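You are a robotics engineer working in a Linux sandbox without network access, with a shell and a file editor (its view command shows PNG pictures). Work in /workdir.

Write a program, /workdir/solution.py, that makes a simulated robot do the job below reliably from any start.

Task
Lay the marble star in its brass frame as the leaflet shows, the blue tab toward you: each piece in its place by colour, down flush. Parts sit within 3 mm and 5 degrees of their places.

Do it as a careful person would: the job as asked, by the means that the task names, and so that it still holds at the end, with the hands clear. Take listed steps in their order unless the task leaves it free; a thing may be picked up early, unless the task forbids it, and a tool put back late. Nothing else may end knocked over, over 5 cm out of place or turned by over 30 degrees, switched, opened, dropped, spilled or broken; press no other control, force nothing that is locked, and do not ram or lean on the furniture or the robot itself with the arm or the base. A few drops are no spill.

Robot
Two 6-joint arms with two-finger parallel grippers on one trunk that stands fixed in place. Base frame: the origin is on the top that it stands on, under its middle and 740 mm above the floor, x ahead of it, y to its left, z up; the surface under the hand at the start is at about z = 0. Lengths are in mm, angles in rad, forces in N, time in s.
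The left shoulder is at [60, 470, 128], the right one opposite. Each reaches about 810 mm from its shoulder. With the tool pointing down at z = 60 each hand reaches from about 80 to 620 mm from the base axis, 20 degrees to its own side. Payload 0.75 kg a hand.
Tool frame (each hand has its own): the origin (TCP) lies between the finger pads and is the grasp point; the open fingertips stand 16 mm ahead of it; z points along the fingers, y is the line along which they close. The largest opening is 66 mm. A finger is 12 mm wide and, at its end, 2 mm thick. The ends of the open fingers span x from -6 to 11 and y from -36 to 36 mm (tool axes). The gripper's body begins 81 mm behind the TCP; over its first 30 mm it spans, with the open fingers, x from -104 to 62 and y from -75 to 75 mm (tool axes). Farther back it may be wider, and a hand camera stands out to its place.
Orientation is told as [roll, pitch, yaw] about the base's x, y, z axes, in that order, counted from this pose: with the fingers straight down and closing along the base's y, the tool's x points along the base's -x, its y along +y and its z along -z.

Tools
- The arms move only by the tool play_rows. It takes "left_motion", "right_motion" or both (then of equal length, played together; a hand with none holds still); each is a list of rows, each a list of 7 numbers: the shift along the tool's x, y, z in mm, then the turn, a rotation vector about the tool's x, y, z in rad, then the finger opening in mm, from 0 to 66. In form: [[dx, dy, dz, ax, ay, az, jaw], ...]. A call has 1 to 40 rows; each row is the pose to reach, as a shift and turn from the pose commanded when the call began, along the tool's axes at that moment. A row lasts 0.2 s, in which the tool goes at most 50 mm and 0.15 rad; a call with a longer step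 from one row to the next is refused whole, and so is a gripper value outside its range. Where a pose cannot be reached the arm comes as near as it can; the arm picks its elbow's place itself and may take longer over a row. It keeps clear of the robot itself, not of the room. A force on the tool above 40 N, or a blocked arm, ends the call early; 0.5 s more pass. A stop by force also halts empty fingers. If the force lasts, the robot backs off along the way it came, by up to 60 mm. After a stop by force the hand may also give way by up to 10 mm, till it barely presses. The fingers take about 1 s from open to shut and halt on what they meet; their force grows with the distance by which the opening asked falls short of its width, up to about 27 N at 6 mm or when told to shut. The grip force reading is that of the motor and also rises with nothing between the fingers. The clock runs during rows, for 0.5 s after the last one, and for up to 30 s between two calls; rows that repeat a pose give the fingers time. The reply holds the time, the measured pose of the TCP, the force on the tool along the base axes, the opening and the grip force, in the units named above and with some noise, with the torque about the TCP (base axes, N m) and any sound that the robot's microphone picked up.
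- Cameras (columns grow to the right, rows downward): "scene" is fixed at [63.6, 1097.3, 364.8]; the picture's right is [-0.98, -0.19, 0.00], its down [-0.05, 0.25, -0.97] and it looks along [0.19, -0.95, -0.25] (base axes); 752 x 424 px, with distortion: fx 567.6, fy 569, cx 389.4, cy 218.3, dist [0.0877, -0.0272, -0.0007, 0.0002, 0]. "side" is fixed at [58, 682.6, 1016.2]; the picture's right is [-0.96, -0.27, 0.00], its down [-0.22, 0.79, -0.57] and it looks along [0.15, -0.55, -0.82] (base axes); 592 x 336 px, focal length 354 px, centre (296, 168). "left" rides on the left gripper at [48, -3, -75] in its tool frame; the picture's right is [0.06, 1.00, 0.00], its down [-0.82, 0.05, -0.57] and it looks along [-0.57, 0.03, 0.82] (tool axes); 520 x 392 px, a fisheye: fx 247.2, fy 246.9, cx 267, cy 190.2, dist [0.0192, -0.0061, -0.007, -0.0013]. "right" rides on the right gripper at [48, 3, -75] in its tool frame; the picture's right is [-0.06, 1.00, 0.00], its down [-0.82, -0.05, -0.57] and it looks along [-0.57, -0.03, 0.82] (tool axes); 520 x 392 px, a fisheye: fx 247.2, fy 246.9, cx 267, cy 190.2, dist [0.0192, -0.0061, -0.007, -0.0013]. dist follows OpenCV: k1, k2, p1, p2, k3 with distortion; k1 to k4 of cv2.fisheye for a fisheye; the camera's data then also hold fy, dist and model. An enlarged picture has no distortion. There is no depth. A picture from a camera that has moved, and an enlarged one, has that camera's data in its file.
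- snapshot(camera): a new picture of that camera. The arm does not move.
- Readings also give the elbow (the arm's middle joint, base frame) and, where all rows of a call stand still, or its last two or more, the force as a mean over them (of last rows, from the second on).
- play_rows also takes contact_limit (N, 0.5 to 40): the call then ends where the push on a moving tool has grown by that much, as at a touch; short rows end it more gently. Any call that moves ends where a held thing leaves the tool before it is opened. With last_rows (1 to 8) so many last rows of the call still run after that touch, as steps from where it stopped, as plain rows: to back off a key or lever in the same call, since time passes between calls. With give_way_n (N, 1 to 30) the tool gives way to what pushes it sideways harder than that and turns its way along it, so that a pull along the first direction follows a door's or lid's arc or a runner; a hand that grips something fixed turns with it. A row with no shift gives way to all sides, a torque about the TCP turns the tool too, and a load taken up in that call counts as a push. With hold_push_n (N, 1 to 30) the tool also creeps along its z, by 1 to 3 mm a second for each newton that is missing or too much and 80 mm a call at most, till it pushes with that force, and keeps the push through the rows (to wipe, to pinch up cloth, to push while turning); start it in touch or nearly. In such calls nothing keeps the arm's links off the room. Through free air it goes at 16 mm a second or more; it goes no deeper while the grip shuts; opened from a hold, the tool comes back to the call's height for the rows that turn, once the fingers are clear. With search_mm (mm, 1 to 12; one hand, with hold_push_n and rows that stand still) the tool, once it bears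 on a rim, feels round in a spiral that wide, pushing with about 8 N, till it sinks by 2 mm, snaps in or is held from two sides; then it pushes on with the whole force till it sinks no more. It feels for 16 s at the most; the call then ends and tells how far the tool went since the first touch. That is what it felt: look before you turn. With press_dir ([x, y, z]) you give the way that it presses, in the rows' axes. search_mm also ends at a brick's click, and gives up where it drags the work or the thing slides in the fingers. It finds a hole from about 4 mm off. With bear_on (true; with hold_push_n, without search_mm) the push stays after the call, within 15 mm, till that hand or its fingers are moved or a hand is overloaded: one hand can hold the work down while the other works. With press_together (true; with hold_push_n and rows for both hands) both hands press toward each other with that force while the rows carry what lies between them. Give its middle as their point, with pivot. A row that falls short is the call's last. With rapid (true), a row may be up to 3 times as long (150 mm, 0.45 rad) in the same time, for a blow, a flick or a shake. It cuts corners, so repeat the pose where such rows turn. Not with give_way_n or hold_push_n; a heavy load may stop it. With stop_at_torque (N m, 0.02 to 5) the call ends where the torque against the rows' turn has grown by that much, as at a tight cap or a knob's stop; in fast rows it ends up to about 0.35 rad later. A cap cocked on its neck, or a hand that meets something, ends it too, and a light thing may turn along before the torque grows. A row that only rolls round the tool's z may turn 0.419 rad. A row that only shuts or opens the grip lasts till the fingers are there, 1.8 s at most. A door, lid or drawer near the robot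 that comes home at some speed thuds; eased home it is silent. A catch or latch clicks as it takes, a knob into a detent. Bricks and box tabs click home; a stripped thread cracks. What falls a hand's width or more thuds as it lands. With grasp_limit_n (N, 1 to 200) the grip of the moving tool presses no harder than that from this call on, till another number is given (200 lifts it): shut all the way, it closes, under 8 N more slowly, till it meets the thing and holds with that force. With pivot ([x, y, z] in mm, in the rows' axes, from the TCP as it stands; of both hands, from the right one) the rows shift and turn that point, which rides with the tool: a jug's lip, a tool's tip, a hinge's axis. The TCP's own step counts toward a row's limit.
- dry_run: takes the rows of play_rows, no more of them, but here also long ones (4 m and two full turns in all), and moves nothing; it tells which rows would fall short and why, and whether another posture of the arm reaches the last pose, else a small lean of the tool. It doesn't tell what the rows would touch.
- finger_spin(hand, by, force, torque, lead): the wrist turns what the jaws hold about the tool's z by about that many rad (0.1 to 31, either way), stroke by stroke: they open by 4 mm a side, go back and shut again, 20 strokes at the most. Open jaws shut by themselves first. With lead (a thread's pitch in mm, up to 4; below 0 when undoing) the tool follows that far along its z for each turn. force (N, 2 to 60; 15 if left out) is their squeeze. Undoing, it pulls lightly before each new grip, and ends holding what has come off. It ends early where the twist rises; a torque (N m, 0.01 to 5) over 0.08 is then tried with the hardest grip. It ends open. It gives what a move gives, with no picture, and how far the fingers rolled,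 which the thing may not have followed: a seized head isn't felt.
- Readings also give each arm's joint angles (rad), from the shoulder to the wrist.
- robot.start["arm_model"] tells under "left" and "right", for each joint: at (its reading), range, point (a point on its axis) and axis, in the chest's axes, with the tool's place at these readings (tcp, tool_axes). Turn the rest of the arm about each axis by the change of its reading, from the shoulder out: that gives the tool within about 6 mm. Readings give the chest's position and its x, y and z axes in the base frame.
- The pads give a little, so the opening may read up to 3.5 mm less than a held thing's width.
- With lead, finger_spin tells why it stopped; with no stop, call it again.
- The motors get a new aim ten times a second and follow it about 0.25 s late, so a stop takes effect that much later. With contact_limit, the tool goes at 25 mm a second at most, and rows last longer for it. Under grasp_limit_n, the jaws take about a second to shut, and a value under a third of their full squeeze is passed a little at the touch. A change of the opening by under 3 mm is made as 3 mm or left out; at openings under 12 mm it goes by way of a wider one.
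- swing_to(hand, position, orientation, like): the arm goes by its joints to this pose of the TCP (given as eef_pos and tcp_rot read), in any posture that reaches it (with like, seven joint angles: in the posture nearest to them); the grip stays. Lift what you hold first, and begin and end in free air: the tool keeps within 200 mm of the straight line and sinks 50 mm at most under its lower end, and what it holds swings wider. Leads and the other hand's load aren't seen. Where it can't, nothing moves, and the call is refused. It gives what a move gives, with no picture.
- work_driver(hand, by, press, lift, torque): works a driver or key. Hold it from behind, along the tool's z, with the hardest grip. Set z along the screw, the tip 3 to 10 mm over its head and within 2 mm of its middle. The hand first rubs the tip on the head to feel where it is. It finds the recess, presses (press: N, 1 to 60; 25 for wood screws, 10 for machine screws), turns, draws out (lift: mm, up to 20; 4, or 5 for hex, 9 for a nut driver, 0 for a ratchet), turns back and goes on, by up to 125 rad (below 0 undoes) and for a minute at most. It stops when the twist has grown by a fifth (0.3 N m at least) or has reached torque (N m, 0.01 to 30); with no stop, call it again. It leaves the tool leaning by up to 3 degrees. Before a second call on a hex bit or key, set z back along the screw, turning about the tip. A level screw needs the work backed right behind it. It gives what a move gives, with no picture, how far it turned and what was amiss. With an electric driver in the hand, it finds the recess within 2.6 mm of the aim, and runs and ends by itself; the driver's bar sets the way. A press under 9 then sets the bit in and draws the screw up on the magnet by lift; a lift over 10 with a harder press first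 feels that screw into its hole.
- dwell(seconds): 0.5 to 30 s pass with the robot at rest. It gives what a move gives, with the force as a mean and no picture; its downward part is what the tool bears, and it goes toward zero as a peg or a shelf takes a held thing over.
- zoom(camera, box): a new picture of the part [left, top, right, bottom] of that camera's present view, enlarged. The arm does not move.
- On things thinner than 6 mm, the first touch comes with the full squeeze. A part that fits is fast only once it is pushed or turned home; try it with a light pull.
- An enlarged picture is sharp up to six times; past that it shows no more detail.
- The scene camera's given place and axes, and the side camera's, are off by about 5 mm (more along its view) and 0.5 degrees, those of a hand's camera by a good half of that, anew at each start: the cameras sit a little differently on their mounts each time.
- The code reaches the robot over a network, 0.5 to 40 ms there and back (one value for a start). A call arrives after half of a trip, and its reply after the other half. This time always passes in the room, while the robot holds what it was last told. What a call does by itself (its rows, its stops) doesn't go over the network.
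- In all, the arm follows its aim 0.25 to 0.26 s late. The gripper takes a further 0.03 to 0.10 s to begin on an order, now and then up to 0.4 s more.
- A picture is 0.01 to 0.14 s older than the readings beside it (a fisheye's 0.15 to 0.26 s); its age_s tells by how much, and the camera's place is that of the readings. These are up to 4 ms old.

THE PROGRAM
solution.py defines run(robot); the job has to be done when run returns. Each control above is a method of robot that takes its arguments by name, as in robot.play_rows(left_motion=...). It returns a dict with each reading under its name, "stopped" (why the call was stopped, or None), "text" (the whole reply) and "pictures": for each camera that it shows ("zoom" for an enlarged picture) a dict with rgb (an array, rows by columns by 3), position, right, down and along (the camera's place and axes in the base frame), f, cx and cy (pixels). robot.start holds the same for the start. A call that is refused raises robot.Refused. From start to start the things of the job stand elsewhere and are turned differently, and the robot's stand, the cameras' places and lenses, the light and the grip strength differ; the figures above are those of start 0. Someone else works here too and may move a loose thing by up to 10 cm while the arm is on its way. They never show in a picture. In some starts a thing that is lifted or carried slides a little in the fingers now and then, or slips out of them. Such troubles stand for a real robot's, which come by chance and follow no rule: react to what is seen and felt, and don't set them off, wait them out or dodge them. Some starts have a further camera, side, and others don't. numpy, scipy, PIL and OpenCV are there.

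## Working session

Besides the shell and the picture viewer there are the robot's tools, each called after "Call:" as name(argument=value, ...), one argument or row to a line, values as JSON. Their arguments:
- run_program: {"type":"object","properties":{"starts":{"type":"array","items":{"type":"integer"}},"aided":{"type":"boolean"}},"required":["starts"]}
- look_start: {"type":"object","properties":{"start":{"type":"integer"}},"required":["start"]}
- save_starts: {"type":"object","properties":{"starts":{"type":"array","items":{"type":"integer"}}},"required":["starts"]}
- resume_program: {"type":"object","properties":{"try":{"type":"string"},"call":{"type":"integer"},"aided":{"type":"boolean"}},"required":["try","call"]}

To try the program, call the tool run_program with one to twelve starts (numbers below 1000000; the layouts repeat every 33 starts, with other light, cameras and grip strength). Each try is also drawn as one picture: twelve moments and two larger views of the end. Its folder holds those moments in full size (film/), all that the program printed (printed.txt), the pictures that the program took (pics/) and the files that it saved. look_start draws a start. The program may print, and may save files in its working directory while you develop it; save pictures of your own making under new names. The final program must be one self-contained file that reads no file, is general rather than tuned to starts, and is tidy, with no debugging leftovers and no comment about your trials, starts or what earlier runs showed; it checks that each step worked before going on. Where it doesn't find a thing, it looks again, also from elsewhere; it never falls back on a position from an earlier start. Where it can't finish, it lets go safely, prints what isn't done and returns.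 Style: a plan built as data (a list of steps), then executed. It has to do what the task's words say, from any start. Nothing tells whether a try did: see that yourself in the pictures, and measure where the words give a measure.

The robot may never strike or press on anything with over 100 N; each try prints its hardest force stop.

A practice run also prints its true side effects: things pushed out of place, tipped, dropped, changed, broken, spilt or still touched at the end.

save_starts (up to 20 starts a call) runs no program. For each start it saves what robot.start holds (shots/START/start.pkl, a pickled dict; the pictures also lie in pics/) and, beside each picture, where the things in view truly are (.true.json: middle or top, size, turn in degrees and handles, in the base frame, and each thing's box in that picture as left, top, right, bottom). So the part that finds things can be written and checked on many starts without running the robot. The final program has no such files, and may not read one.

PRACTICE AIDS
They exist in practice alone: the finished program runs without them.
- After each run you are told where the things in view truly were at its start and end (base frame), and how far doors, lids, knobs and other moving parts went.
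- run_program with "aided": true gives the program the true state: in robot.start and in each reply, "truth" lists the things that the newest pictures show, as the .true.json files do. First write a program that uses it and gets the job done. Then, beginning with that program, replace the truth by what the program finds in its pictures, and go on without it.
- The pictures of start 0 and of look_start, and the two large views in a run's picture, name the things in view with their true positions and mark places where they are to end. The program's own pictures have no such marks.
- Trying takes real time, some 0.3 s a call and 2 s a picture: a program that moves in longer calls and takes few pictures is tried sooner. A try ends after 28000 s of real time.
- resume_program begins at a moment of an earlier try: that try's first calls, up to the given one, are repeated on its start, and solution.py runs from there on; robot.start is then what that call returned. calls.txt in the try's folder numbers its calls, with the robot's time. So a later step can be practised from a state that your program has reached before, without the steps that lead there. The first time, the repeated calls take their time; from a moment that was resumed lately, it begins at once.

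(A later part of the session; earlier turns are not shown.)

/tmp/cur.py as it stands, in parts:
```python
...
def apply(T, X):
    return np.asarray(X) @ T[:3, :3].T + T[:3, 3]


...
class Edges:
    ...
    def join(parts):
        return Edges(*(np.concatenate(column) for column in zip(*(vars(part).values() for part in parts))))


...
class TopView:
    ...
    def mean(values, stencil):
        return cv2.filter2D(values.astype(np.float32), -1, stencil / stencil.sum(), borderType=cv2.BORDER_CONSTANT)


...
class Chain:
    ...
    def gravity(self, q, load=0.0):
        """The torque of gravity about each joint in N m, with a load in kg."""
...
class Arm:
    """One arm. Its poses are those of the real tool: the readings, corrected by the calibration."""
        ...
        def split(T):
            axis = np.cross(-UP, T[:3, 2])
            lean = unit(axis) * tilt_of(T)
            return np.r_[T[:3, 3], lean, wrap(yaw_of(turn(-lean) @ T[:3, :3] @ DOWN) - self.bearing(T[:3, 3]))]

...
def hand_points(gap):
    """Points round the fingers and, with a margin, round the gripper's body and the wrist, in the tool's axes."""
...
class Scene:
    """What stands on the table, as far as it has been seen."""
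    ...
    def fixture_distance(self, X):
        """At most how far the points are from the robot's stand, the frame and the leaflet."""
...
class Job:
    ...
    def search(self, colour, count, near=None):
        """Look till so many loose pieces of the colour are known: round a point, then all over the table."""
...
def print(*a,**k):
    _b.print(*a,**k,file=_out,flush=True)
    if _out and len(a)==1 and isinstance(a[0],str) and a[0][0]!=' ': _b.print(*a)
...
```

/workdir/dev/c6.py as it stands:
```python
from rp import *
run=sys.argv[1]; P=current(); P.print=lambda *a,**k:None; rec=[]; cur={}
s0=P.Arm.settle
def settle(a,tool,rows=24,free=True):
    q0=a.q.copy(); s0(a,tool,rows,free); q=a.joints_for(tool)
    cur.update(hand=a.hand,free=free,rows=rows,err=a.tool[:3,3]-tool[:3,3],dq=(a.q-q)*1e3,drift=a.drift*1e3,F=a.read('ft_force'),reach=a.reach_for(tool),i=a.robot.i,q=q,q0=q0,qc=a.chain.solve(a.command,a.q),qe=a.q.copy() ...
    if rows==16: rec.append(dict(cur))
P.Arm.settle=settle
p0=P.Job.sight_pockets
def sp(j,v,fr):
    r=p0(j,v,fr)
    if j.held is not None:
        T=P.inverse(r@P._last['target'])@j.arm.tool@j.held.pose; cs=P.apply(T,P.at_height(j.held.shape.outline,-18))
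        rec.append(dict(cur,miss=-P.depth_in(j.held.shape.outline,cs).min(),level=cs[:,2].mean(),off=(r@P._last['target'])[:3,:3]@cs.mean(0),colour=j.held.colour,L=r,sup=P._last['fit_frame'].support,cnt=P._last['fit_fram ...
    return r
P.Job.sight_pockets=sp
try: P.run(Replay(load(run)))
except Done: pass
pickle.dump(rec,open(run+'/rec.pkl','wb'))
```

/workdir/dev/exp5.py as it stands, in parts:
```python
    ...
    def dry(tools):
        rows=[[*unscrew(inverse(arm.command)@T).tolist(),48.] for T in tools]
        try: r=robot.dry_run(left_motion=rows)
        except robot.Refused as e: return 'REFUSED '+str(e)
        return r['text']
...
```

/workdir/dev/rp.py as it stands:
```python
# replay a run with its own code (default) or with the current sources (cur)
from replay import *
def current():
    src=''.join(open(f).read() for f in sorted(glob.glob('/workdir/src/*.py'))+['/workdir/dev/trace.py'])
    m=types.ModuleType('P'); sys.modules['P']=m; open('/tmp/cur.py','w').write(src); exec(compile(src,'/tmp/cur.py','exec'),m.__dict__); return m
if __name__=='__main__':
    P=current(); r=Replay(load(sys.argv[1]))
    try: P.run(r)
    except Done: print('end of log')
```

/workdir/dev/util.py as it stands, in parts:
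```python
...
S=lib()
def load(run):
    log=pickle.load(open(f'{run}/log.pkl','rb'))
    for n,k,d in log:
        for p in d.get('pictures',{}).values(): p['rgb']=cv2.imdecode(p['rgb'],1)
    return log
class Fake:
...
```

Call:
run_program(
  starts=[9],
)

```text
start 9: the program ran to its end; ended at 21 s after 292 calls; force stops 0; side effects: none; picture: runs/014_start9/film.png
truly, at the start (base frame, mm): green marble diamond middle [212.0, 275.0, 9.0], turned 147.0 degrees; black marble diamond middle [193.0, -269.0, 9.0], turned -83.0 degrees; green marble diamond middle [524.0, 445.0, 9.0], turned -77.0 degrees; black marble diamond middle [211.0, -360.0, 9.0], turned 162.0 degrees; green marble diamond middle [199.0, 470.0, 9.0], turned 149.0 degrees; black marble diamond middle [477.0, -281.0, 9.0], turned -152.0 degrees; green marble diamond middle [391.0, -143.0, 9.0], turned 34.0 degrees; black marble diamond middle [316.0, 436.0, 9.0], turned -86.0 degrees; yellow marble square middle [416.0, 287.0, 9.0], turned -90.0 degrees; red marble square middle [257.0, -161.0, 9.0], turned -56.0 degrees; yellow marble square middle [600.0, -225.0, 9.0], turned 161.0 degrees; red marble square middle [576.0, 337.0, 9.0], turned 23.0 degrees; yellow marble square middle [136.0, -95.0, 9.0], turned -115.0 degrees; red marble square middle [443.0, 361.0, 9.0], turned -71.0 degrees; yellow marble square middle [94.0, 171.0, 9.0], turned 148.0 degrees; red marble square middle [295.0, -248.0, 9.0], turned -79.0 degrees
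truly, at the end (base frame, mm): green marble diamond middle [212.0, 275.0, 9.0], turned 147.0 degrees; black marble diamond middle [193.0, -269.0, 9.0], turned -83.0 degrees; green marble diamond middle [524.0, 445.0, 9.0], turned -77.0 degrees; black marble diamond middle [211.0, -360.0, 9.0], turned 162.0 degrees; green marble diamond middle [199.0, 470.0, 9.0], turned 149.0 degrees; black marble diamond middle [477.0, -281.0, 9.0], turned -152.0 degrees; green marble diamond middle [391.0, -143.0, 9.0], turned 34.0 degrees; black marble diamond middle [316.0, 436.0, 9.0], turned -86.0 degrees; yellow marble square middle [416.0, 287.0, 9.0], turned -90.0 degrees; red marble square middle [257.0, -161.0, 9.0], turned -56.0 degrees; yellow marble square middle [600.0, -225.0, 9.0], turned 161.0 degrees; red marble square middle [576.0, 337.0, 9.0], turned 23.0 degrees; yellow marble square middle [136.0, -95.0, 9.0], turned -115.0 degrees; red marble square middle [443.0, 361.0, 9.0], turned -71.0 degrees; yellow marble square middle [94.0, 171.0, 9.0], turned 148.0 degrees; red marble square middle [295.0, -248.0, 9.0], turned -79.0 degrees
left hand would fall short: row 18, 19, 20, 21, 22, 23, 24, 25, 26, 27, 28, 29, 30 (row 18: the arm would meet the robot's body; short by 7.0 mm and 0.0 rad; no clear posture reaches the last pose from here)
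left hand would fall short: row 9, 10, 11, 12, 13, 14, 15, 16, 17, 18, 19, 20, 21, 22, 23, 24, 25, 26, 27, 28, 29, 30 (row 9: the arm would meet the robot's body; short by 7.0 mm and 0.0 rad; no clear posture reaches the last pose from here)
wall 64 s
```

```bash
cd /workdir/dev && cat > c8.py <<'E'
from util import *
import re,collections
out=pickle.load(open('../runs/014_start9/dry.pkl','rb'))
tab=collections.defaultdict(dict); why=collections.Counter()
for c,b,rel,lean,rs,tools,t in out:
    m=re.search(r'row (\d+)',t)
    r='  ok' if not m else '%4d'%rs[max(0,int(m.group(1))-2)]
    w=re.search(r'\(row \d+: ([^;]*)',t); w=w.group(1) if w else t[:40]; why[w]+=1
    tab[(tuple(np.round(c)),b,lean)][round(np.degrees(rel))]=r+(' ' if 'body' in w or not m else '*')
print(why)
for k,v in tab.items(): print('%-40s'%str((int(k[0][1]),k[1],k[2])),' '.join(v.values()))
print(list(v))
E
python c8.py
```

```text
Counter({"the arm would meet the robot's body": 217, 'joint 6 at its end (1 is at the shoulder)': 46, 'every row is in reach': 19, 'joint 5 at its end (1 is at the shoulder)': 4})
(470, 0, 0)                               160   170   165   165   155   130   155   165   165   165   160 
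(470, 0, 0.3)                             180   180   165   160   135   110   135   160   165   180   200 
(470, 0, -0.3)                            140   160   165   175   175   180   170   175   165   160   140 
(470, 0, 0.55)                            240   200   170   150   120   105   125   150   170   205   240 
(470, 0, -0.55)                           125   150   170   200   200   205   190   195   170   150   125 
(470, -0.8, 0)                            240*  180   170   175   145   130   155   175   170   175   150 
(470, -1.5, 0)                            240*  240*  165   170   155   125   145   160   165   170   160 
(470, -1.5, 0.3)                          240*  240*  165   160   135   105   130   150   160   170   175 
(470, -1.5, -0.3)                         240*  240*  165   170   170   185   175   175   165   160   135 
(470, -1.5, 0.55)                         240*  240*  170   150   125   100   115   140   165   190   240 
(470, -1.5, -0.55)                        240*  240*  165   190   195   205   190   200   170   150   125 
(0, 0, 0)                                 240*  240*  114    78   102   102    96    66    66    72    96 
(0, 0, 0.3)                               240*  240*  162    96   114    96    84    ok    ok    ok    90 
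(0, 0, -0.3)                              240*  240*   66    ok    90   102   102    96   114    90   108 
(0, 0, 0.55)                              240*  240*  186   132   240*  240*  240*   ok    ok    ok    84 
(0, 0, -0.55)                             240*  240*   ok    ok    84    96   126   108   126   120   240*
(0, 0.8, 0)                               240*  240*   90   120   108    90   102   102    84    72    72 
(0, 0.8, 0.3)                             240*  240*  108   174   144   108   102    96    72    ok    ok 
(0, 0.8, -0.3)                            240*  240*   84    72    66    78    96   102    96   108   102 
(0, 0.8, 0.55)                            240*  240*  132   198   150   132   108    90    72    ok    ok 
(0, 0.8, -0.55)                           240*  240*   84    ok    ok    66    90   108   120   126   114 
(0, 1.4, 0)                               240*  240*  240*   96   114   126    78   102    96    96    66 
(0, 1.4, 0.3)                             240*  240*  240*  114   102   168    96   114    96    84    ok 
(0, 1.4, -0.3)                            240*  240*  240*   90    78    78    66    90    96   108    90 
(0, 1.4, 0.55)                            240*  240*  240*  126   132   198   126   120    96    78   240 
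(0, 1.4, -0.55)                           240*  240*  240*   78    ok    ok    ok    84    96   120   126 
[-150, -120, -90, -60, -30, 0, 30, 60, 90, 120, 150]
```

```bash
cd /workdir/dev && cat > c8.py <<'E'
from util import *
import re,collections
out=pickle.load(open('../runs/014_start9/dry.pkl','rb')); log=load('../runs/014_start9')
arms=[S.Arm(Fake(log),h) for h in('left','right')]; sc=S.Scene(arms)
tab=collections.defaultdict(dict)
for c,b,rel,lean,rs,tools,t in out:
    m=re.search(r'row (\d+)',t); r='     '
    if m and 'body' in t.split(';')[0]:
        T=tools[max(0,int(m.group(1))-2)]
        r='%5.0f'%sc.fixture_distance(S.apply(T,S.hand_points(48))).min()
    tab[(tuple(np.round(c)),b,lean)][round(np.degrees(rel))]=r
for k,v in tab.items(): print('%-22s'%str((int(k[0][1]),k[1],k[2])),' '.join(v.values()))
E
python c8.py
```

```text
(470, 0, 0)               -5     6     9     4    12    11    12     4     9     4    -5
(470, 0, 0.3)            -13     6    12    14    12     1    12    14    12     6    -0
(470, 0, -0.3)            -9    14    12     2    12    20     7     2    12    14    -9
(470, 0, 0.55)             2    17    16    15    -2    -3     3    15    16    22     2
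(470, 0, -0.55)            2    16    14    18     6    -3     0    14    14    16     2
(470, -0.8, 0)                  16    14    12    11    11    12    12    14    11   -10
(470, -1.5, 0)                         9     7    12     8    11     4     9     6    -5
(470, -1.5, 0.3)                      12    14    12    -4     8    14     7    -4   -15
(470, -1.5, -0.3)                     12    -3     7    25    12     2    12    14   -13
(470, -1.5, 0.55)                     16    15     3    -6    -6     9    16    12     2
(470, -1.5, -0.55)                    14    12     3    -3     0    18    14    16     2
(0, 0, 0)                            -16   -17   -23   -19   -18   -29   -21   -22   -23
(0, 0, 0.3)                          -32   -12   -14   -13    -2                     -11
(0, 0, -0.3)                         -28         -13   -19   -31   -29   -11   -17   -18
(0, 0, 0.55)                         -30   -18                                         4
(0, 0, -0.55)                                      1   -11   -23   -27   -17   -20      
(0, 0.8, 0)                           -5   -18   -15   -10   -17   -21    -9   -16   -19
(0, 0.8, 0.3)                        -13   -15   -11   -30   -25   -13    -5            
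(0, 0.8, -0.3)                       -14   -31   -23    -1   -17   -23   -18   -20   -28
(0, 0.8, 0.55)                       -18   -22   -22   -17   -15   -10    -1            
(0, 0.8, -0.55)                       -6                -6   -10   -19   -23   -39   -33
(0, 1.4, 0)                                -22   -24   -23   -32   -23   -23   -21   -20
(0, 1.4, 0.3)                              -29   -30   -20   -34   -20   -23    -2      
(0, 1.4, -0.3)                             -17   -37   -26   -19   -21   -25   -33   -35
(0, 1.4, 0.55)                             -28   -22   -18   -24   -11   -11     1     2
(0, 1.4, -0.55)                            -17                     -26   -22   -28   -23
```

```bash
cd /workdir/dev && cat > c8.py <<'E'
from util import *
import re,collections
out=pickle.load(open('../runs/014_start9/dry.pkl','rb')); log=load('../runs/014_start9')
arms=[S.Arm(Fake(log),h) for h in('left','right')]; sc=S.Scene(arms)
base=list(sc.posts); x,y,_=arms[0].chain.shoulder
for extra in ([(74,200)],[(78,200)],[(72,260)],[(80,115),(72,220)],[(86,115),(72,220)]):
  sc.posts=base+[(x,y,*e) for e in extra]
  res=[]
  for c,b,rel,lean,rs,tools,t in out:
    m=re.search(r'row (\d+)',t)
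    if m and 'body' in t.split(';')[0] and c[1]>100:
        k=max(0,int(m.group(1))-2)
        d=np.array([sc.fixture_distance(S.apply(T,S.hand_points(48))).min() for T in tools])
        res.append((d[k],rs[np.argmax(d<1)]-rs[k]))
  res=np.array(res); print(extra,np.sort(res[:,0])[-8:],'loss',np.percentile(res[:,1],[10,50,90]))
E
python c8.py; cat c2.py
```

```text
[(74, 200)] [11.28 13.8  13.8  13.8  15.3  15.3  15.3  15.64] loss [-15.  -5.  30.]
[(78, 200)] [ 7.28  9.8   9.8   9.8  11.3  11.3  11.3  11.64] loss [-10.   0.  35.]
[(72, 260)] [13.28 15.43 15.43 15.43 15.8  15.8  15.8  17.64] loss [-15.   -5.   25.5]
[(80, 115), (72, 220)] [7.32 7.8  7.8  7.8  9.3  9.3  9.3  9.64] loss [-5.5  0.  25.5]
[(86, 115), (72, 220)] [2.21 3.3  3.3  3.3  3.41 3.41 3.64 7.21] loss [-5.  5. 30.]
from util import *
import json,time,sys
fr=pickle.load(open('frames.pkl','rb'))
class R: pass
for k in map(int,sys.argv[1:]):
    r=R(); r.start=pickle.load(open(f'../shots/{k}/start.pkl','rb')); j=S.Job(r); sc=j.scene; F=fr[k][0]; sc.frame=F; sc.sheet=S.sheet_pose(F[0,3]+172,F[1,3],0)
    for t in json.load(open(f'../shots/{k}/pics/000_side.true.json'))['things']:
        c,sh,P=true_pose(t); sc.loose.append(S.Piece(c,P))
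    pat=dict(zip(S.POCKETS,[{'g':'green','b':'black','y':'yellow','r':'red'}[c] for c in 'gbgbgbgbyryryryr']))
    pockets=sorted(S.POCKETS,key=lambda cell:-max(np.linalg.norm((F@cell.pose)[:3,3]-a.chain.shoulder) for a in j.arms))
    out=[]; t0=time.time(); tmax=0; minroom=99
    def way(r):
        global minroom
        a=r.arm; a.q=a.joints_for(S.overhead(r.piece.pose)@r.grip); sc.loose.remove(r.piece); held=S.Piece(r.piece.colour,S.inverse(r.grip))
        w=j.planner.way(a,S.overhead(r.target)@r.grip,held)
        pts=np.r_[S.hand_points(held.shape.width),S.apply(held.pose,held.shape.corners)]
        poses=[T for x,y in zip([a.tool]+w,w) for T in a.line(x,y,20)]
        room=sc.clearance(np.concatenate([S.apply(T,pts) for T in poses])); minroom=min(minroom,room)
        bad=sum(not a.chain.allows(a.joints_for(T),0.02) for T in poses)
        return ('*' if len(w)>1 else '')+('!%d'%bad if bad else '')
    for col in('green','black','yellow','red'):
        for cell in pockets:
            if pat[cell]!=col: continue
            t1=time.time(); tg=S.turns(F@cell.pose,cell.shape); ps=sc.coloured(col); s=''
            if not ps: out.append('none'); continue
            r=j.planner.route(ps,tg,S.FINE_LEANS)
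            if r is None:
                rl=j.planner.relay(ps,tg)
                if rl is None:
                    sl=j.planner.slide(ps)
                    if sl is None: out.append('FAIL'+str([p.place.round() for p in ps])); continue
                    s='SLIDE(%.1f,%.2f,%s)>'%(sl.cost,S.tilt_of(sl.grip),(sl.target[:2,3]-sl.piece.pose[:2,3]).round()); sl.piece.pose=sl.target
                    r=j.planner.route(ps,tg,S.FINE_LEANS); rl=r or j.planner.relay(ps,tg)
                if r is None:
                    s+='%s(%.1f,%.1f)%s>'%(rl.arm.hand[0],rl.cost,S.tilt_of(rl.grip),way(rl)); sc.note(S.Piece(col,rl.target)); r=j.planner.route(sc.coloured(col),tg,S.FINE_LEANS)
            out.append(s+'%s%.1f%s%s'%(r.arm.hand[0].upper(),r.cost,'~' if S.tilt_of(r.grip)>.1 else '',way(r))); sc.laid[cell]=col; tmax=max(tmax,time.time()-t1)
    print(k,len(sc.laid),' '.join(o for o in out if '>' in o and not o.startswith('r(0') or 'F' in o or '!' in o or o[1] in '3456789'),'| %.0fs max %.0f room %.0f'%(time.time()-t0,tmax,minroom),flush=True)
```

```bash
cd /workdir/dev && cat > slips.py <<'E'
from util import *
import re
for run in sys.argv[1:]:
    log=pickle.load(open(run+'/log.pkl','rb')); tg={}; pg={}; ng=0
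    for i,(n,k,d) in enumerate(log):
        if 't' not in d: continue
        for h in('left','right'):
            if h+'_motion' in k:
                if k[h+'_motion'][-1][6]==0 and d[h+'_finger_gap']>20 and h not in tg: tg[h]=d['t']; pg[h]=np.array(d[h+'_eef_pos']); ng+=1
                if d['stopped']: print(run.split('/')[-1],i,'grasp#%d'%ng,d['stopped'][:40],'after %.1f s'%(d['t']-tg.get(h,0)),'from',pg.get(h),'at',d[h+'_eef_pos'])
                if k[h+'_motion'][-1][6]>0: tg.pop(h,None)
E
python slips.py ../runs/01[23]*; grep -h "^[a-z]* \(diamond\|square\)" ../runs/01[23]*/printed.txt | sed 's/.*degrees: //' | sort | uniq -c;  grep -c . ../runs/01[23]*/printed.txt
```

```text
013_start3 318 grasp#13 stopped in row 3 (right hand): the held  after 1.6 s from [ 399.4 -161.4   27.6] at [400.6, -160.3, 76.9]
013_start4 188 grasp#6 stopped in row 3 (left hand): the held t after 2.7 s from [ 179.1 -111.4   33.3] at [217.4, -81.6, 74.0]
      1 stopped in row 3 (left hand): the held thing left the tool; the commanded pose is now the measured one
      1 stopped in row 3 (right hand): the held thing left the tool; the commanded pose is now the measured one
     10 the fingers missed the piece
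      2 the piece does not go into its pocket
      2 the piece does not show between the fingers
      5 the piece is no longer where it was
      4 the piece sits too deep in the fingers
../runs/012_start14/printed.txt:2
../runs/012_start2/printed.txt:4
../runs/013_start11/printed.txt:3
../runs/013_start19/printed.txt:4
../runs/013_start3/printed.txt:4
../runs/013_start4/printed.txt:5
../runs/013_start5/printed.txt:2
../runs/013_start7/printed.txt:7
../runs/013_start8/printed.txt:2
../runs/013_start9/printed.txt:13
```

```bash
cd /workdir/dev && cat > c9.py <<'E'
from util import *
for run in sorted(glob.glob('../runs/013*/rec.pkl')):
    rec=pickle.load(open(run,'rb'))
    for h in('left','right'):
        r=[x for x in rec if x['hand']==h and x['free'] and abs(x['dq']).max()<30]
        if len(r)<6: continue
        dq=np.array([x['dq'] for x in r]); d0=np.array([(x['q0']-x['q'])*1e3 for x in r]); e=np.array([x['err'] for x in r])
        sl=[np.polyfit(np.clip(d0[:,j]/5,-1,1),dq[:,j],1)[0] for j in range(6)]
        print(run[8:-8],h[0],len(r),'rms dq',np.sqrt((dq**2).mean(0)).round(1),'slope',np.round(sl,1),'err rms',np.sqrt((e**2).mean(0)).round(1),'drift',r[-1]['drift'].round(0))
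E
python c9.py
```

```text
013_start7 l 25 rms dq [1.8 6.1 4.7 5.8 4.7 3.5] slope [ 0.2  3.5 -3.   2.9 -2.7  1. ] err rms [0.9 1.2 3.1] drift [-4. 12. -8. 11. 11. -4.]
013_start7 r 40 rms dq [1.8 2.4 3.6 1.8 3.  3.7] slope [-0.1  1.6  0.2 -0.6  0.2  0.5] err rms [0.8 0.8 1.4] drift [-1.  2.  2. -2. -4. -2.]
```

```bash
cd /workdir/dev && ls -la ../runs/013*/rec.pkl; (for r in 3 4 11; do python c6.py ../runs/013_start$r; done >/dev/null 2>&1 &  for r in 5 8 19; do python c6.py ../runs/013_start$r; done >/dev/null 2>&1; wait); python c9.py
```

```text
-rw-r--r-- 1 agent agent 76198 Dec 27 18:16 ../runs/013_start7/rec.pkl
-rw-r--r-- 1 agent agent 10908 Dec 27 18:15 ../runs/013_start9/rec.pkl
013_start11 l 31 rms dq [0.7 2.2 2.2 2.1 2.3 2.8] slope [0.1 1.7 0.3 0.8 0.3 1. ] err rms [0.5 0.5 1.3] drift [-1. -0. -2. -2.  2. -1.]
013_start11 r 26 rms dq [1.1 2.4 1.4 2.  2.1 2.9] slope [-0.3  3.1  0.5 -1.3 -0.5  0.2] err rms [0.4 0.6 1. ] drift [ 0.  1. -1. -2. -1.  2.]
013_start19 l 36 rms dq [1.1 1.8 1.9 2.5 1.5 2.6] slope [ 0.1  0.   0.2  1.2 -0.3  1.1] err rms [0.6 0.5 1. ] drift [-0.  0.  1. -1. -2. -1.]
013_start19 r 20 rms dq [1.2 2.2 2.1 3.2 2.1 3.4] slope [-0.9  2.7  0.6  0.2  0.9 -1.1] err rms [0.6 0.4 1.5] drift [-0.  1. -2. -0. -1. -1.]
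013_start3 l 41 rms dq [1.5 3.  4.7 2.2 4.2 2.7] slope [-0.1  1.6 -1.9  0.7 -1.2 -0.2] err rms [0.8 0.8 2. ] drift [ 2.  4.  2.  2. -7. -3.]
013_start3 r 30 rms dq [1.6 2.6 3.5 2.5 3.  3.2] slope [ 0.2  1.5 -0.4  1.3  0.2  1.2] err rms [0.9 0.8 1.8] drift [ 0.  2. -1. -3. -2.  1.]
013_start4 l 42 rms dq [1.2 3.2 2.5 1.9 2.6 2.3] slope [-0.4  2.4  0.3 -0.2 -0.3 -1.3] err rms [0.6 0.6 1.9] drift [ 1.  0. -2. -0.  1.  1.]
013_start4 r 21 rms dq [1.7 3.1 5.2 2.7 3.8 3.7] slope [ 0.1  2.3  3.1 -1.   3.1  0.6] err rms [0.9 0.7 1.8] drift [ 3.  1.  2. -4. -1.  1.]
013_start5 l 32 rms dq [2.  3.3 4.1 2.2 3.2 3.4] slope [ 0.9 -1.4  0.6  1.3  1.5  1.8] err rms [0.7 0.7 1.6] drift [-1.  0.  1. -1. -2.  2.]
013_start5 r 27 rms dq [1.3 3.9 3.9 1.8 3.2 2.9] slope [ 0.6  1.2  0.3  1.1 -0.4 -0.8] err rms [0.8 0.7 2. ] drift [-0.  2. -4. -1. -1. -2.]
013_start7 l 25 rms dq [1.8 6.1 4.7 5.8 4.7 3.5] slope [ 0.2  3.5 -3.   2.9 -2.7  1. ] err rms [0.9 1.2 3.1] drift [-4. 12. -8. 11. 11. -4.]
013_start7 r 40 rms dq [1.8 2.4 3.6 1.8 3.  3.7] slope [-0.1  1.6  0.2 -0.6  0.2  0.5] err rms [0.8 0.8 1.4] drift [-1.  2.  2. -2. -4. -2.]
013_start8 l 37 rms dq [1.2 2.9 2.8 2.2 2.3 2.5] slope [ 0.1  3.7 -0.2  0.6 -0.1  0.4] err rms [0.6 0.7 1.3] drift [ 2.  1.  2. -2. -2.  2.]
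013_start8 r 23 rms dq [1.5 2.4 2.7 2.9 2.4 2.6] slope [-0.   2.3  0.9  0.3  0.6 -0.6] err rms [0.8 0.7 1.5] drift [-1. -2.  1. -1. -1. -1.]
```

```bash
cd /workdir/dev && cat > c10.py <<'E'
from util import *
rec=pickle.load(open(sys.argv[1]+'/rec.pkl','rb'))
for x in rec:
    if x['hand']==sys.argv[2] and x['free']: print(x['i'],x['rows'],'r%3.0f'%x['reach'],'d0',((x['q0']-x['q'])*1e3).round(0).astype(int),'dq',x['dq'].round(0).astype(int),'err',x['err'].round(1),'drift',x['drift'].round(0).astype(int))
E
python c10.py ../runs/013_start7 left | head -30
```

```text
102 16 r154 d0 [  2 -50 -39  36  97 -41] dq [  3 -14 -14  13  39 -15] err [-0.8  0.2  4.4] drift [ 1 -2 -2  2  2 -2]
107 24 r570 d0 [ -7   7 -55  19  62 -17] dq [-5 15 -4 12  6 -7] err [-0.1  1.7 -8.2] drift [-1  0 -3  4  3 -4]
109 24 r569 d0 [ -6   3 -14  16  20 -16] dq [-3  6 -4  4  5  4] err [ 0.5  1.1 -2.9] drift [-2  2 -4  5  5 -2]
111 24 r571 d0 [  5  -4  20 -20 -15  19] dq [-3  0 -9  8 12  0] err [-0.2  0.5  2.2] drift [-2  2 -6  7  7 -2]
123 16 r519 d0 [ -1 -14 -16 -10  47   9] dq [ -1   5   6 -10   1   2] err [-1.5  2.7 -4.9] drift [-3  3 -4  5  7 -2]
129 24 r566 d0 [  2  -5 -38  13  47 -16] dq [ 0  9 -1 10  3 -2] err [-1.8  0.4 -5.3] drift [-3  5 -4  7  8 -2]
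162 16 r431 d0 [  1 -22 -19  -4  54   3] dq [ 2  2  5 -7  2  4] err [-1.9  1.3 -2.1] drift [-2  6 -3  5  8 -1]
167 24 r549 d0 [  5 -14 -26   8  41   5] dq [ -1   6 -11   4   8  -1] err [ 0.  -1.1  0.3] drift [-2  8 -5  6 10 -1]
181 16 r406 d0 [ -1 -31 -17  -1  50   2] dq [-1 -2  4  2  5 -3] err [-1.4  1.7 -0.3] drift [-2  7 -4  7 12 -2]
186 24 r550 d0 [  3 -10 -36   0  49   3] dq [ 0  5 -3 -1 -3  2] err [ 0.7 -0.8 -1.8] drift [-2  9 -5  6 11 -1]
188 24 r542 d0 [ -3  18 -62   7  65   5] dq [ 0  7 -3  3 -3  1] err [-0.1 -1.1 -2.6] drift [-2 10 -5  7 10 -1]
190 24 r549 d0 [  7 -22  51 -14 -60   7] dq [ 0  0 -5  1  3  0] err [ 0.3 -0.6  1.5] drift [-2 10 -7  7 11 -1]
247 16 r454 d0 [  4 -21 -15 -10  35  11] dq [  2  -3   6 -14   1   7] err [-1.4  2.1 -0.3] drift [-2  9 -5  6 11  1]
252 24 r566 d0 [  3  -8 -42   4  54   1] dq [-1  0 -3  3 -2 -4] err [ 0.8 -0.8  0.7] drift [-2 10 -6  6 10 -1]
254 24 r560 d0 [  0  13 -58  -1  58   4] dq [-2  9  0 -1 -3  2] err [ 0.7  0.7 -5.1] drift [-3 11 -6  6  9  0]
332 16 r302 d0 [  7 -46 -22   1  69  -2] dq [-3 -9  1  4  8 -9] err [-0.4  0.9  2.4] drift [-4 10 -6  8 11 -2]
337 24 r523 d0 [ -3 -18 -21   3  41  -1] dq [-1  2  6 -2 -4  1] err [ 0.1  1.1 -2.4] drift [-4 10 -4  7 10 -2]
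339 24 r517 d0 [ -3   6 -37   7  52 -10] dq [ 1  3 -2  1  5  2] err [-0.8  0.2 -0.7] drift [-4 11 -5  7 12 -1]
392 16 r282 d0 [ -3 -43 -20   1  64 -11] dq [ 3 -9  3 -4  6  1] err [-1.3  0.7  1.7] drift [-3  9 -4  6 13 -1]
397 24 r577 d0 [  5   2 -50   4  50   4] dq [-1  8 -1  1 -8  1] err [ 1.  -0.9 -4.1] drift [-3 11 -4  6 11  0]
399 24 r574 d0 [ -5   6 -29  10  25  -4] dq [ 0  5 -2 -2 -3  3] err [ 1.  -0.2 -2.1] drift [-3 12 -5  6 11  1]
401 24 r573 d0 [ 1  8 -8 -5  2  1] dq [ 0  2  3  1  1 -2] err [-0.9  0.6 -2. ] drift [-3 13 -4  6 11  0]
466 16 r388 d0 [ -2 -42 -14  -4  45  15] dq [ 0 -8 -3  7  3 -5] err [-0.8 -1.7  4.1] drift [-3 11 -5  8 12 -2]
471 24 r568 d0 [ -3 -12 -37   0  43  -8] dq [-1  3 -9  2 -2 -3] err [ 1.  -1.9  0.7] drift [-3 12 -7  9 11 -2]
473 24 r566 d0 [  0  -5 -29   0  22  -2] dq [-1 -1 -1  4 -3 -2] err [ 0.1 -0.8  0.4] drift [-4 12 -7 10 10 -3]
475 24 r566 d0 [-2  1 -4  7  0 -5] dq [-1  3 -4  3  1 -3] err [ 0.  -0.6 -0.5] drift [-4 12 -8 11 11 -4]
```

```bash
cd /workdir/dev && cat > c9.py <<'E'
from util import *
log=load('../runs/014_start9'); arms={h:S.Arm(Fake(log),h) for h in('left','right')}
tot=[]
for run in sorted(glob.glob('../runs/013*/rec.pkl')):
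    rec=pickle.load(open(run,'rb'))
    for h in('left','right'):
        r=[x for x in rec if x['hand']==h and x['free'] and abs(x['dq']).max()<30]
        if len(r)<6: continue
        g=np.array([arms[h].chain.gravity(x['q'],0.1*(x['rows']==24)) for x in r]); y=np.array([(x['qe']-x['qc'])*1e3 for x in r])-S.SAG*1e3*g
        d0=np.array([(x['q0']-x['q'])*1e3 for x in r])
        o=''
        for j in (1,2,3):
            A=np.c_[np.ones(len(r)),g[:,j]-g[:,j].mean()]; c=np.linalg.lstsq(A,y[:,j],rcond=None)[0]
            o+=' | j%d mean %5.1f slope %5.1f (g %.1f±%.1f) sd %.1f>%.1f'%(j,*c,g[:,j].mean(),g[:,j].std(),y[:,j].std(),(y[:,j]-A@c).std())
        print(run[12:-8],h[0],o)
E
python c9.py
```

```text
start11 l  | j1 mean  -0.0 slope   0.3 (g 8.8±2.2) sd 2.0>1.9 | j2 mean  -1.9 slope  -0.7 (g 4.3±0.5) sd 1.9>1.8 | j3 mean  -0.4 slope  13.8 (g 0.1±0.1) sd 2.2>1.9
start11 r  | j1 mean   1.4 slope  -0.1 (g 8.0±2.1) sd 2.1>2.1 | j2 mean  -1.5 slope   0.5 (g 4.2±0.5) sd 1.4>1.4 | j3 mean  -1.3 slope  -8.2 (g -0.0±0.0) sd 1.8>1.8
start19 l  | j1 mean  -0.1 slope  -0.4 (g 8.0±1.7) sd 1.7>1.5 | j2 mean   0.6 slope   0.8 (g 4.2±0.4) sd 1.7>1.7 | j3 mean  -0.6 slope  18.8 (g 0.0±0.1) sd 2.4>1.8
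start19 r  | j1 mean   0.4 slope   0.1 (g 8.8±2.2) sd 2.1>2.1 | j2 mean  -1.8 slope   0.1 (g 4.4±0.6) sd 1.8>1.8 | j3 mean  -1.3 slope  -0.7 (g -0.0±0.1) sd 2.8>2.8
start3 l  | j1 mean   1.7 slope   0.4 (g 8.3±1.9) sd 3.5>3.4 | j2 mean  -0.9 slope  -0.4 (g 4.2±0.4) sd 4.6>4.6 | j3 mean   0.2 slope  25.9 (g -0.0±0.0) sd 2.2>1.9
start3 r  | j1 mean   1.4 slope   0.7 (g 9.0±2.0) sd 2.7>2.3 | j2 mean  -1.0 slope  -1.0 (g 4.4±0.5) sd 3.3>3.3 | j3 mean  -1.8 slope  10.6 (g -0.0±0.1) sd 2.3>2.0
start4 l  | j1 mean   0.6 slope  -0.3 (g 8.4±1.8) sd 2.8>2.8 | j2 mean  -1.1 slope   0.5 (g 4.3±0.4) sd 2.5>2.5 | j3 mean  -1.3 slope  16.9 (g 0.0±0.0) sd 1.8>1.7
start4 r  | j1 mean  -0.3 slope  -0.3 (g 9.1±1.9) sd 2.9>2.8 | j2 mean   3.4 slope   2.8 (g 4.4±0.5) sd 4.9>4.7 | j3 mean  -2.7 slope   6.0 (g 0.1±0.1) sd 2.5>2.4
start5 l  | j1 mean   0.8 slope  -0.1 (g 8.7±1.9) sd 3.0>3.0 | j2 mean   1.1 slope   0.8 (g 4.3±0.5) sd 3.7>3.7 | j3 mean  -1.3 slope   6.5 (g 0.0±0.1) sd 1.9>1.8
start5 r  | j1 mean   1.5 slope   0.4 (g 9.1±2.0) sd 3.6>3.4 | j2 mean  -2.9 slope  -1.6 (g 4.4±0.5) sd 3.6>3.6 | j3 mean  -0.7 slope   5.7 (g 0.0±0.1) sd 1.6>1.4
start7 l  | j1 mean  10.4 slope   1.7 (g 9.2±1.8) sd 4.6>3.4 | j2 mean  -6.0 slope  -3.5 (g 4.3±0.5) sd 4.1>3.7 | j3 mean   7.5 slope  19.0 (g 0.0±0.1) sd 5.1>4.8
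start7 r  | j1 mean   0.7 slope   0.3 (g 8.3±1.7) sd 2.5>2.4 | j2 mean  -1.2 slope  -1.8 (g 4.2±0.4) sd 3.3>3.2 | j3 mean  -1.3 slope -30.7 (g -0.0±0.0) sd 1.6>1.6
start8 l  | j1 mean  -0.3 slope  -0.5 (g 8.1±1.9) sd 2.6>2.5 | j2 mean   1.5 slope   2.1 (g 4.2±0.4) sd 2.9>2.8 | j3 mean  -1.6 slope  14.4 (g 0.0±0.1) sd 2.2>1.9
start8 r  | j1 mean  -0.8 slope  -0.1 (g 9.1±1.9) sd 2.2>2.2 | j2 mean   1.0 slope   1.7 (g 4.4±0.5) sd 2.4>2.2 | j3 mean  -1.3 slope  16.8 (g -0.0±0.1) sd 2.6>1.9
```

```bash
cd /workdir && grep -B14 -A1 "does not go into" runs/013_start*/trace.txt | cut -d- -f2- | sed 's/held //; s/sup //; s/frame //' | cut -c1-150 | head -40; grep -h "level" runs/013_start11/trace.txt | awk '{print}' | grep -n -E "\[ *-?[0-9.]+ +-?([5-9]|1[0-9])\.[0-9]+ +-?[0-9.]+ *\] F" | cut -c1-170
```

```text
38:   held [ 1.81 -0.09 -0.65 -0.09 -9.24 -0.05] sup 0.84/64 n19 | frame 0.91/141 miss 0.03 level -6.8 [-6.92 -6.98 -0.04] F [ 2.2 -2.7 -0.9] t=563 #274
```

```bash
cd /workdir && grep -l "does not go into" runs/*/trace.txt; grep -B22 -A1 "does not go into" runs/012_start2/trace.txt | sed 's/held //; s/sup //; s/frame //' | cut -c1-150 | head -26;  grep -B6 -A4 "t=563 #274" runs/013_start11/trace.txt | sed 's/held //; s/sup //; s/frame //' | cut -c1-150
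```

```text
runs/012_start2/trace.txt
   [-0.39 -0.12 -1.33  0.66  2.82 -0.49] 0.95/77 n1 | 0.99/184 miss 1.02 level -6.2 [ 1.37 -1.92  0.42] F [-2.5  4.5 -1.8] t=327 #161
   [-0.81 -0.1  -0.56  0.24  1.17 -0.18] 0.85/69 n1 | 0.97/184 miss 1.07 level -3.3 [-0.88  1.48 -0.17] F [ 1.7  1.1 -4.8] t=333 #163
   [-0.92 -0.04  0.06  0.13  0.18 -0.  ] 0.86/70 n1 | 0.98/190 miss 1.02 level -2.3 [-0.3   0.78 -0.14] F [-4.1  5.3 -4.1] t=339 #165
   [-0.85  0.01 -0.3   0.29  1.52 -0.02] 0.86/70 n1 | 0.99/181 miss 0.47 level -6.6 [ 0.42 -1.02  0.03] F [-3.   4.3 -1.3] t=345 #167
  seat True [ 0.09  0.19  2.91 -2.8  -0.82 -0.01] 0.96/96 0.98 t=348 #170
== black diamond at 338 degrees 7 t=348 #170
 pick right black [ 278.03 -203.98    9.14] lean 0.00 cost 0.3 to [337.81   1.03  30.  ] t=348 #170
  took: moved [ 0.25 -0.18 -0.41  0.17] gap 32.9
   [ 0.2   0.31  0.11 -0.21  0.16 -0.14] 1.00/84 n1    held [ 0.12  0.27  0.05 -0.02  0.51 -0.15] sup 0.92/76 n1 | 0.91/158 miss 1.02 level 9.2 [ 0.05
   [ 0.33  0.31 -0.14 -0.22  0.23 -0.16] 0.94/78 n1 | 0.92/152 miss 1.17 level 1.2 [ 0.47 -0.23  0.04] F [ 6.6 11.4  1. ] t=382 #184
   [ 0.43  0.18 -0.68  0.16  1.59 -0.34] 0.87/72 n1 | 0.90/130 miss 1.41 level -0.2 [-0.85  1.18  0.32] F [-3.2 -4.8 -2.6] t=388 #186
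   [ 0.43  0.28 -0.29 -0.31  0.39 -0.05] 0.98/80 n1 | 0.86/113 miss 1.03 level -3.9 [ 0.71 -1.12 -0.5 ] F [ 1.9  4.  -2.3] t=394 #188
   [ 0.31  0.25 -0.18 -0.23  0.44 -0.08] 0.83/68 n1 | 0.87/122 miss 0.18 level -5.4 [ 0.05  0.14 -0.  ] F [ 1.1  1.3 -0.2] t=400 #190
   [ 0.32  0.29 -0.17 -0.28  0.47 -0.1 ] 0.85/71 n1 | 0.86/121 miss 0.40 level -3.8 [-0.03 -0.   -0.1 ] F [10.6 18.  -0.4] t=406 #192
   [ 0.43  0.07 -0.86  0.13  2.43 -0.43] 0.80/66 n1 | 0.89/125 miss 0.87 level -4.9 [-0.96  1.76  0.28] F [-0.1  0.5 -0.9] t=412 #194
   [ 0.36  0.27 -0.37 -0.31  0.86 -0.16] 0.90/75 n1 | 0.90/118 miss 0.31 level -4.0 [ 0.87 -1.18 -0.08] F [ 6.   9.9 -2.9] t=418 #196
   [ 0.31  0.29 -0.17 -0.24  0.76  0.02] 0.86/71 n1 | 0.89/117 miss 0.42 level -3.9 [ 0.25 -0.07 -0.08] F [0.2 1.4 0.8] t=423 #198
   [ 0.24  0.29 -0.1  -0.23  0.98 -0.06] 0.94/78 n1 | 0.86/128 miss 0.73 level -0.1 [-0.    0.41 -0.  ] F [ 2.8  4.  -1.4] t=429 #200
   [ 0.3   0.31 -0.21 -0.24  1.1  -0.05] 0.89/74 n1 | 0.88/115 miss 0.68 level -5.6 [ 0.11  0.13 -0.02] F [5.3 9.6 1. ] t=435 #202
   [ 0.29  0.34 -0.24 -0.21  1.07 -0.01] 0.93/77 n1 | 0.92/131 miss 0.58 level -0.2 [ 0.09 -0.2  -0.01] F [ 2.7  4.7 -2.6] t=441 #204
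   [ 0.34  0.18 -0.59 -0.06  2.2  -0.26] 0.83/69 n1 | 0.85/109 miss 0.99 level -5.3 [-0.43  1.03  0.21] F [ -7.6 -11.9  -4.3] t=447 #206
   [ 0.24  0.28 -0.27 -0.24  1.4  -0.1 ] 0.95/79 n1 | 0.89/117 miss 0.73 level -3.0 [ 0.5  -0.57 -0.19] F [ 9.2 14.6 -0.2] t=453 #208
black diamond at 338 degrees: the piece does not go into its pocket
 put down [ 360. -175.   18.] t=455 #210
--
   [-0.68  0.3  -0.1  -0.15 -0.04 -0.11] 0.99/77 n1    held [-0.59  0.27 -0.33 -0.04  0.14  0.2 ] sup 0.92/72 n1 | 0.97/174 miss 0.30 level 8.8 [-0.04
  seat True [-0.46 -0.19 -0.02  0.15  0.16 -0.3 ] 0.84/84 0.86 t=527 #258
== yellow square at 90 degrees 10 t=527 #258
 pick left yellow [413.78 393.82   8.75] lean 0.00 cost 0.0 to [341.24  55.93  30.  ] t=527 #258
  took: moved [0.16 0.35 0.37 0.2 ] gap 48.2
   [-1.53  0.12 -0.46 -0.24  1.37 -0.05] 0.94/72 n1    held [-1.34  0.   -0.4  -0.15  0.71  0.07] sup 0.97/75 n1 | 0.93/187 miss 1.15 level 6.8 [-0.52
   [-1.28  0.01 -0.38 -0.1   0.47  0.01] 0.97/75 n1 | 0.92/146 miss 0.72 level -2.3 [-0.11 -0.18  0.25] F [-0.8  2.4 -3. ] t=557 #272
   [ 1.81 -0.09 -0.65 -0.09 -9.24 -0.05] 0.84/64 n19 | 0.91/141 miss 0.03 level -6.8 [-6.92 -6.98 -0.04] F [ 2.2 -2.7 -0.9] t=563 #274
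   [ -0.2   -0.04  -4.6    0.18 -10.54  -0.26] 0.80/43 n1 | 0.87/158 miss 5.26 level -1.4 [-1.67 -1.04  0.25] F [-2.6  3.1  0.1] t=570 #276
yellow square at 90 degrees: the piece sits too deep in the fingers
 put down [300. 170.  18.] t=572 #278
   [ -0.23   0.05  -4.45   0.12 -11.02  -0.16] 0.81/43 n1
```

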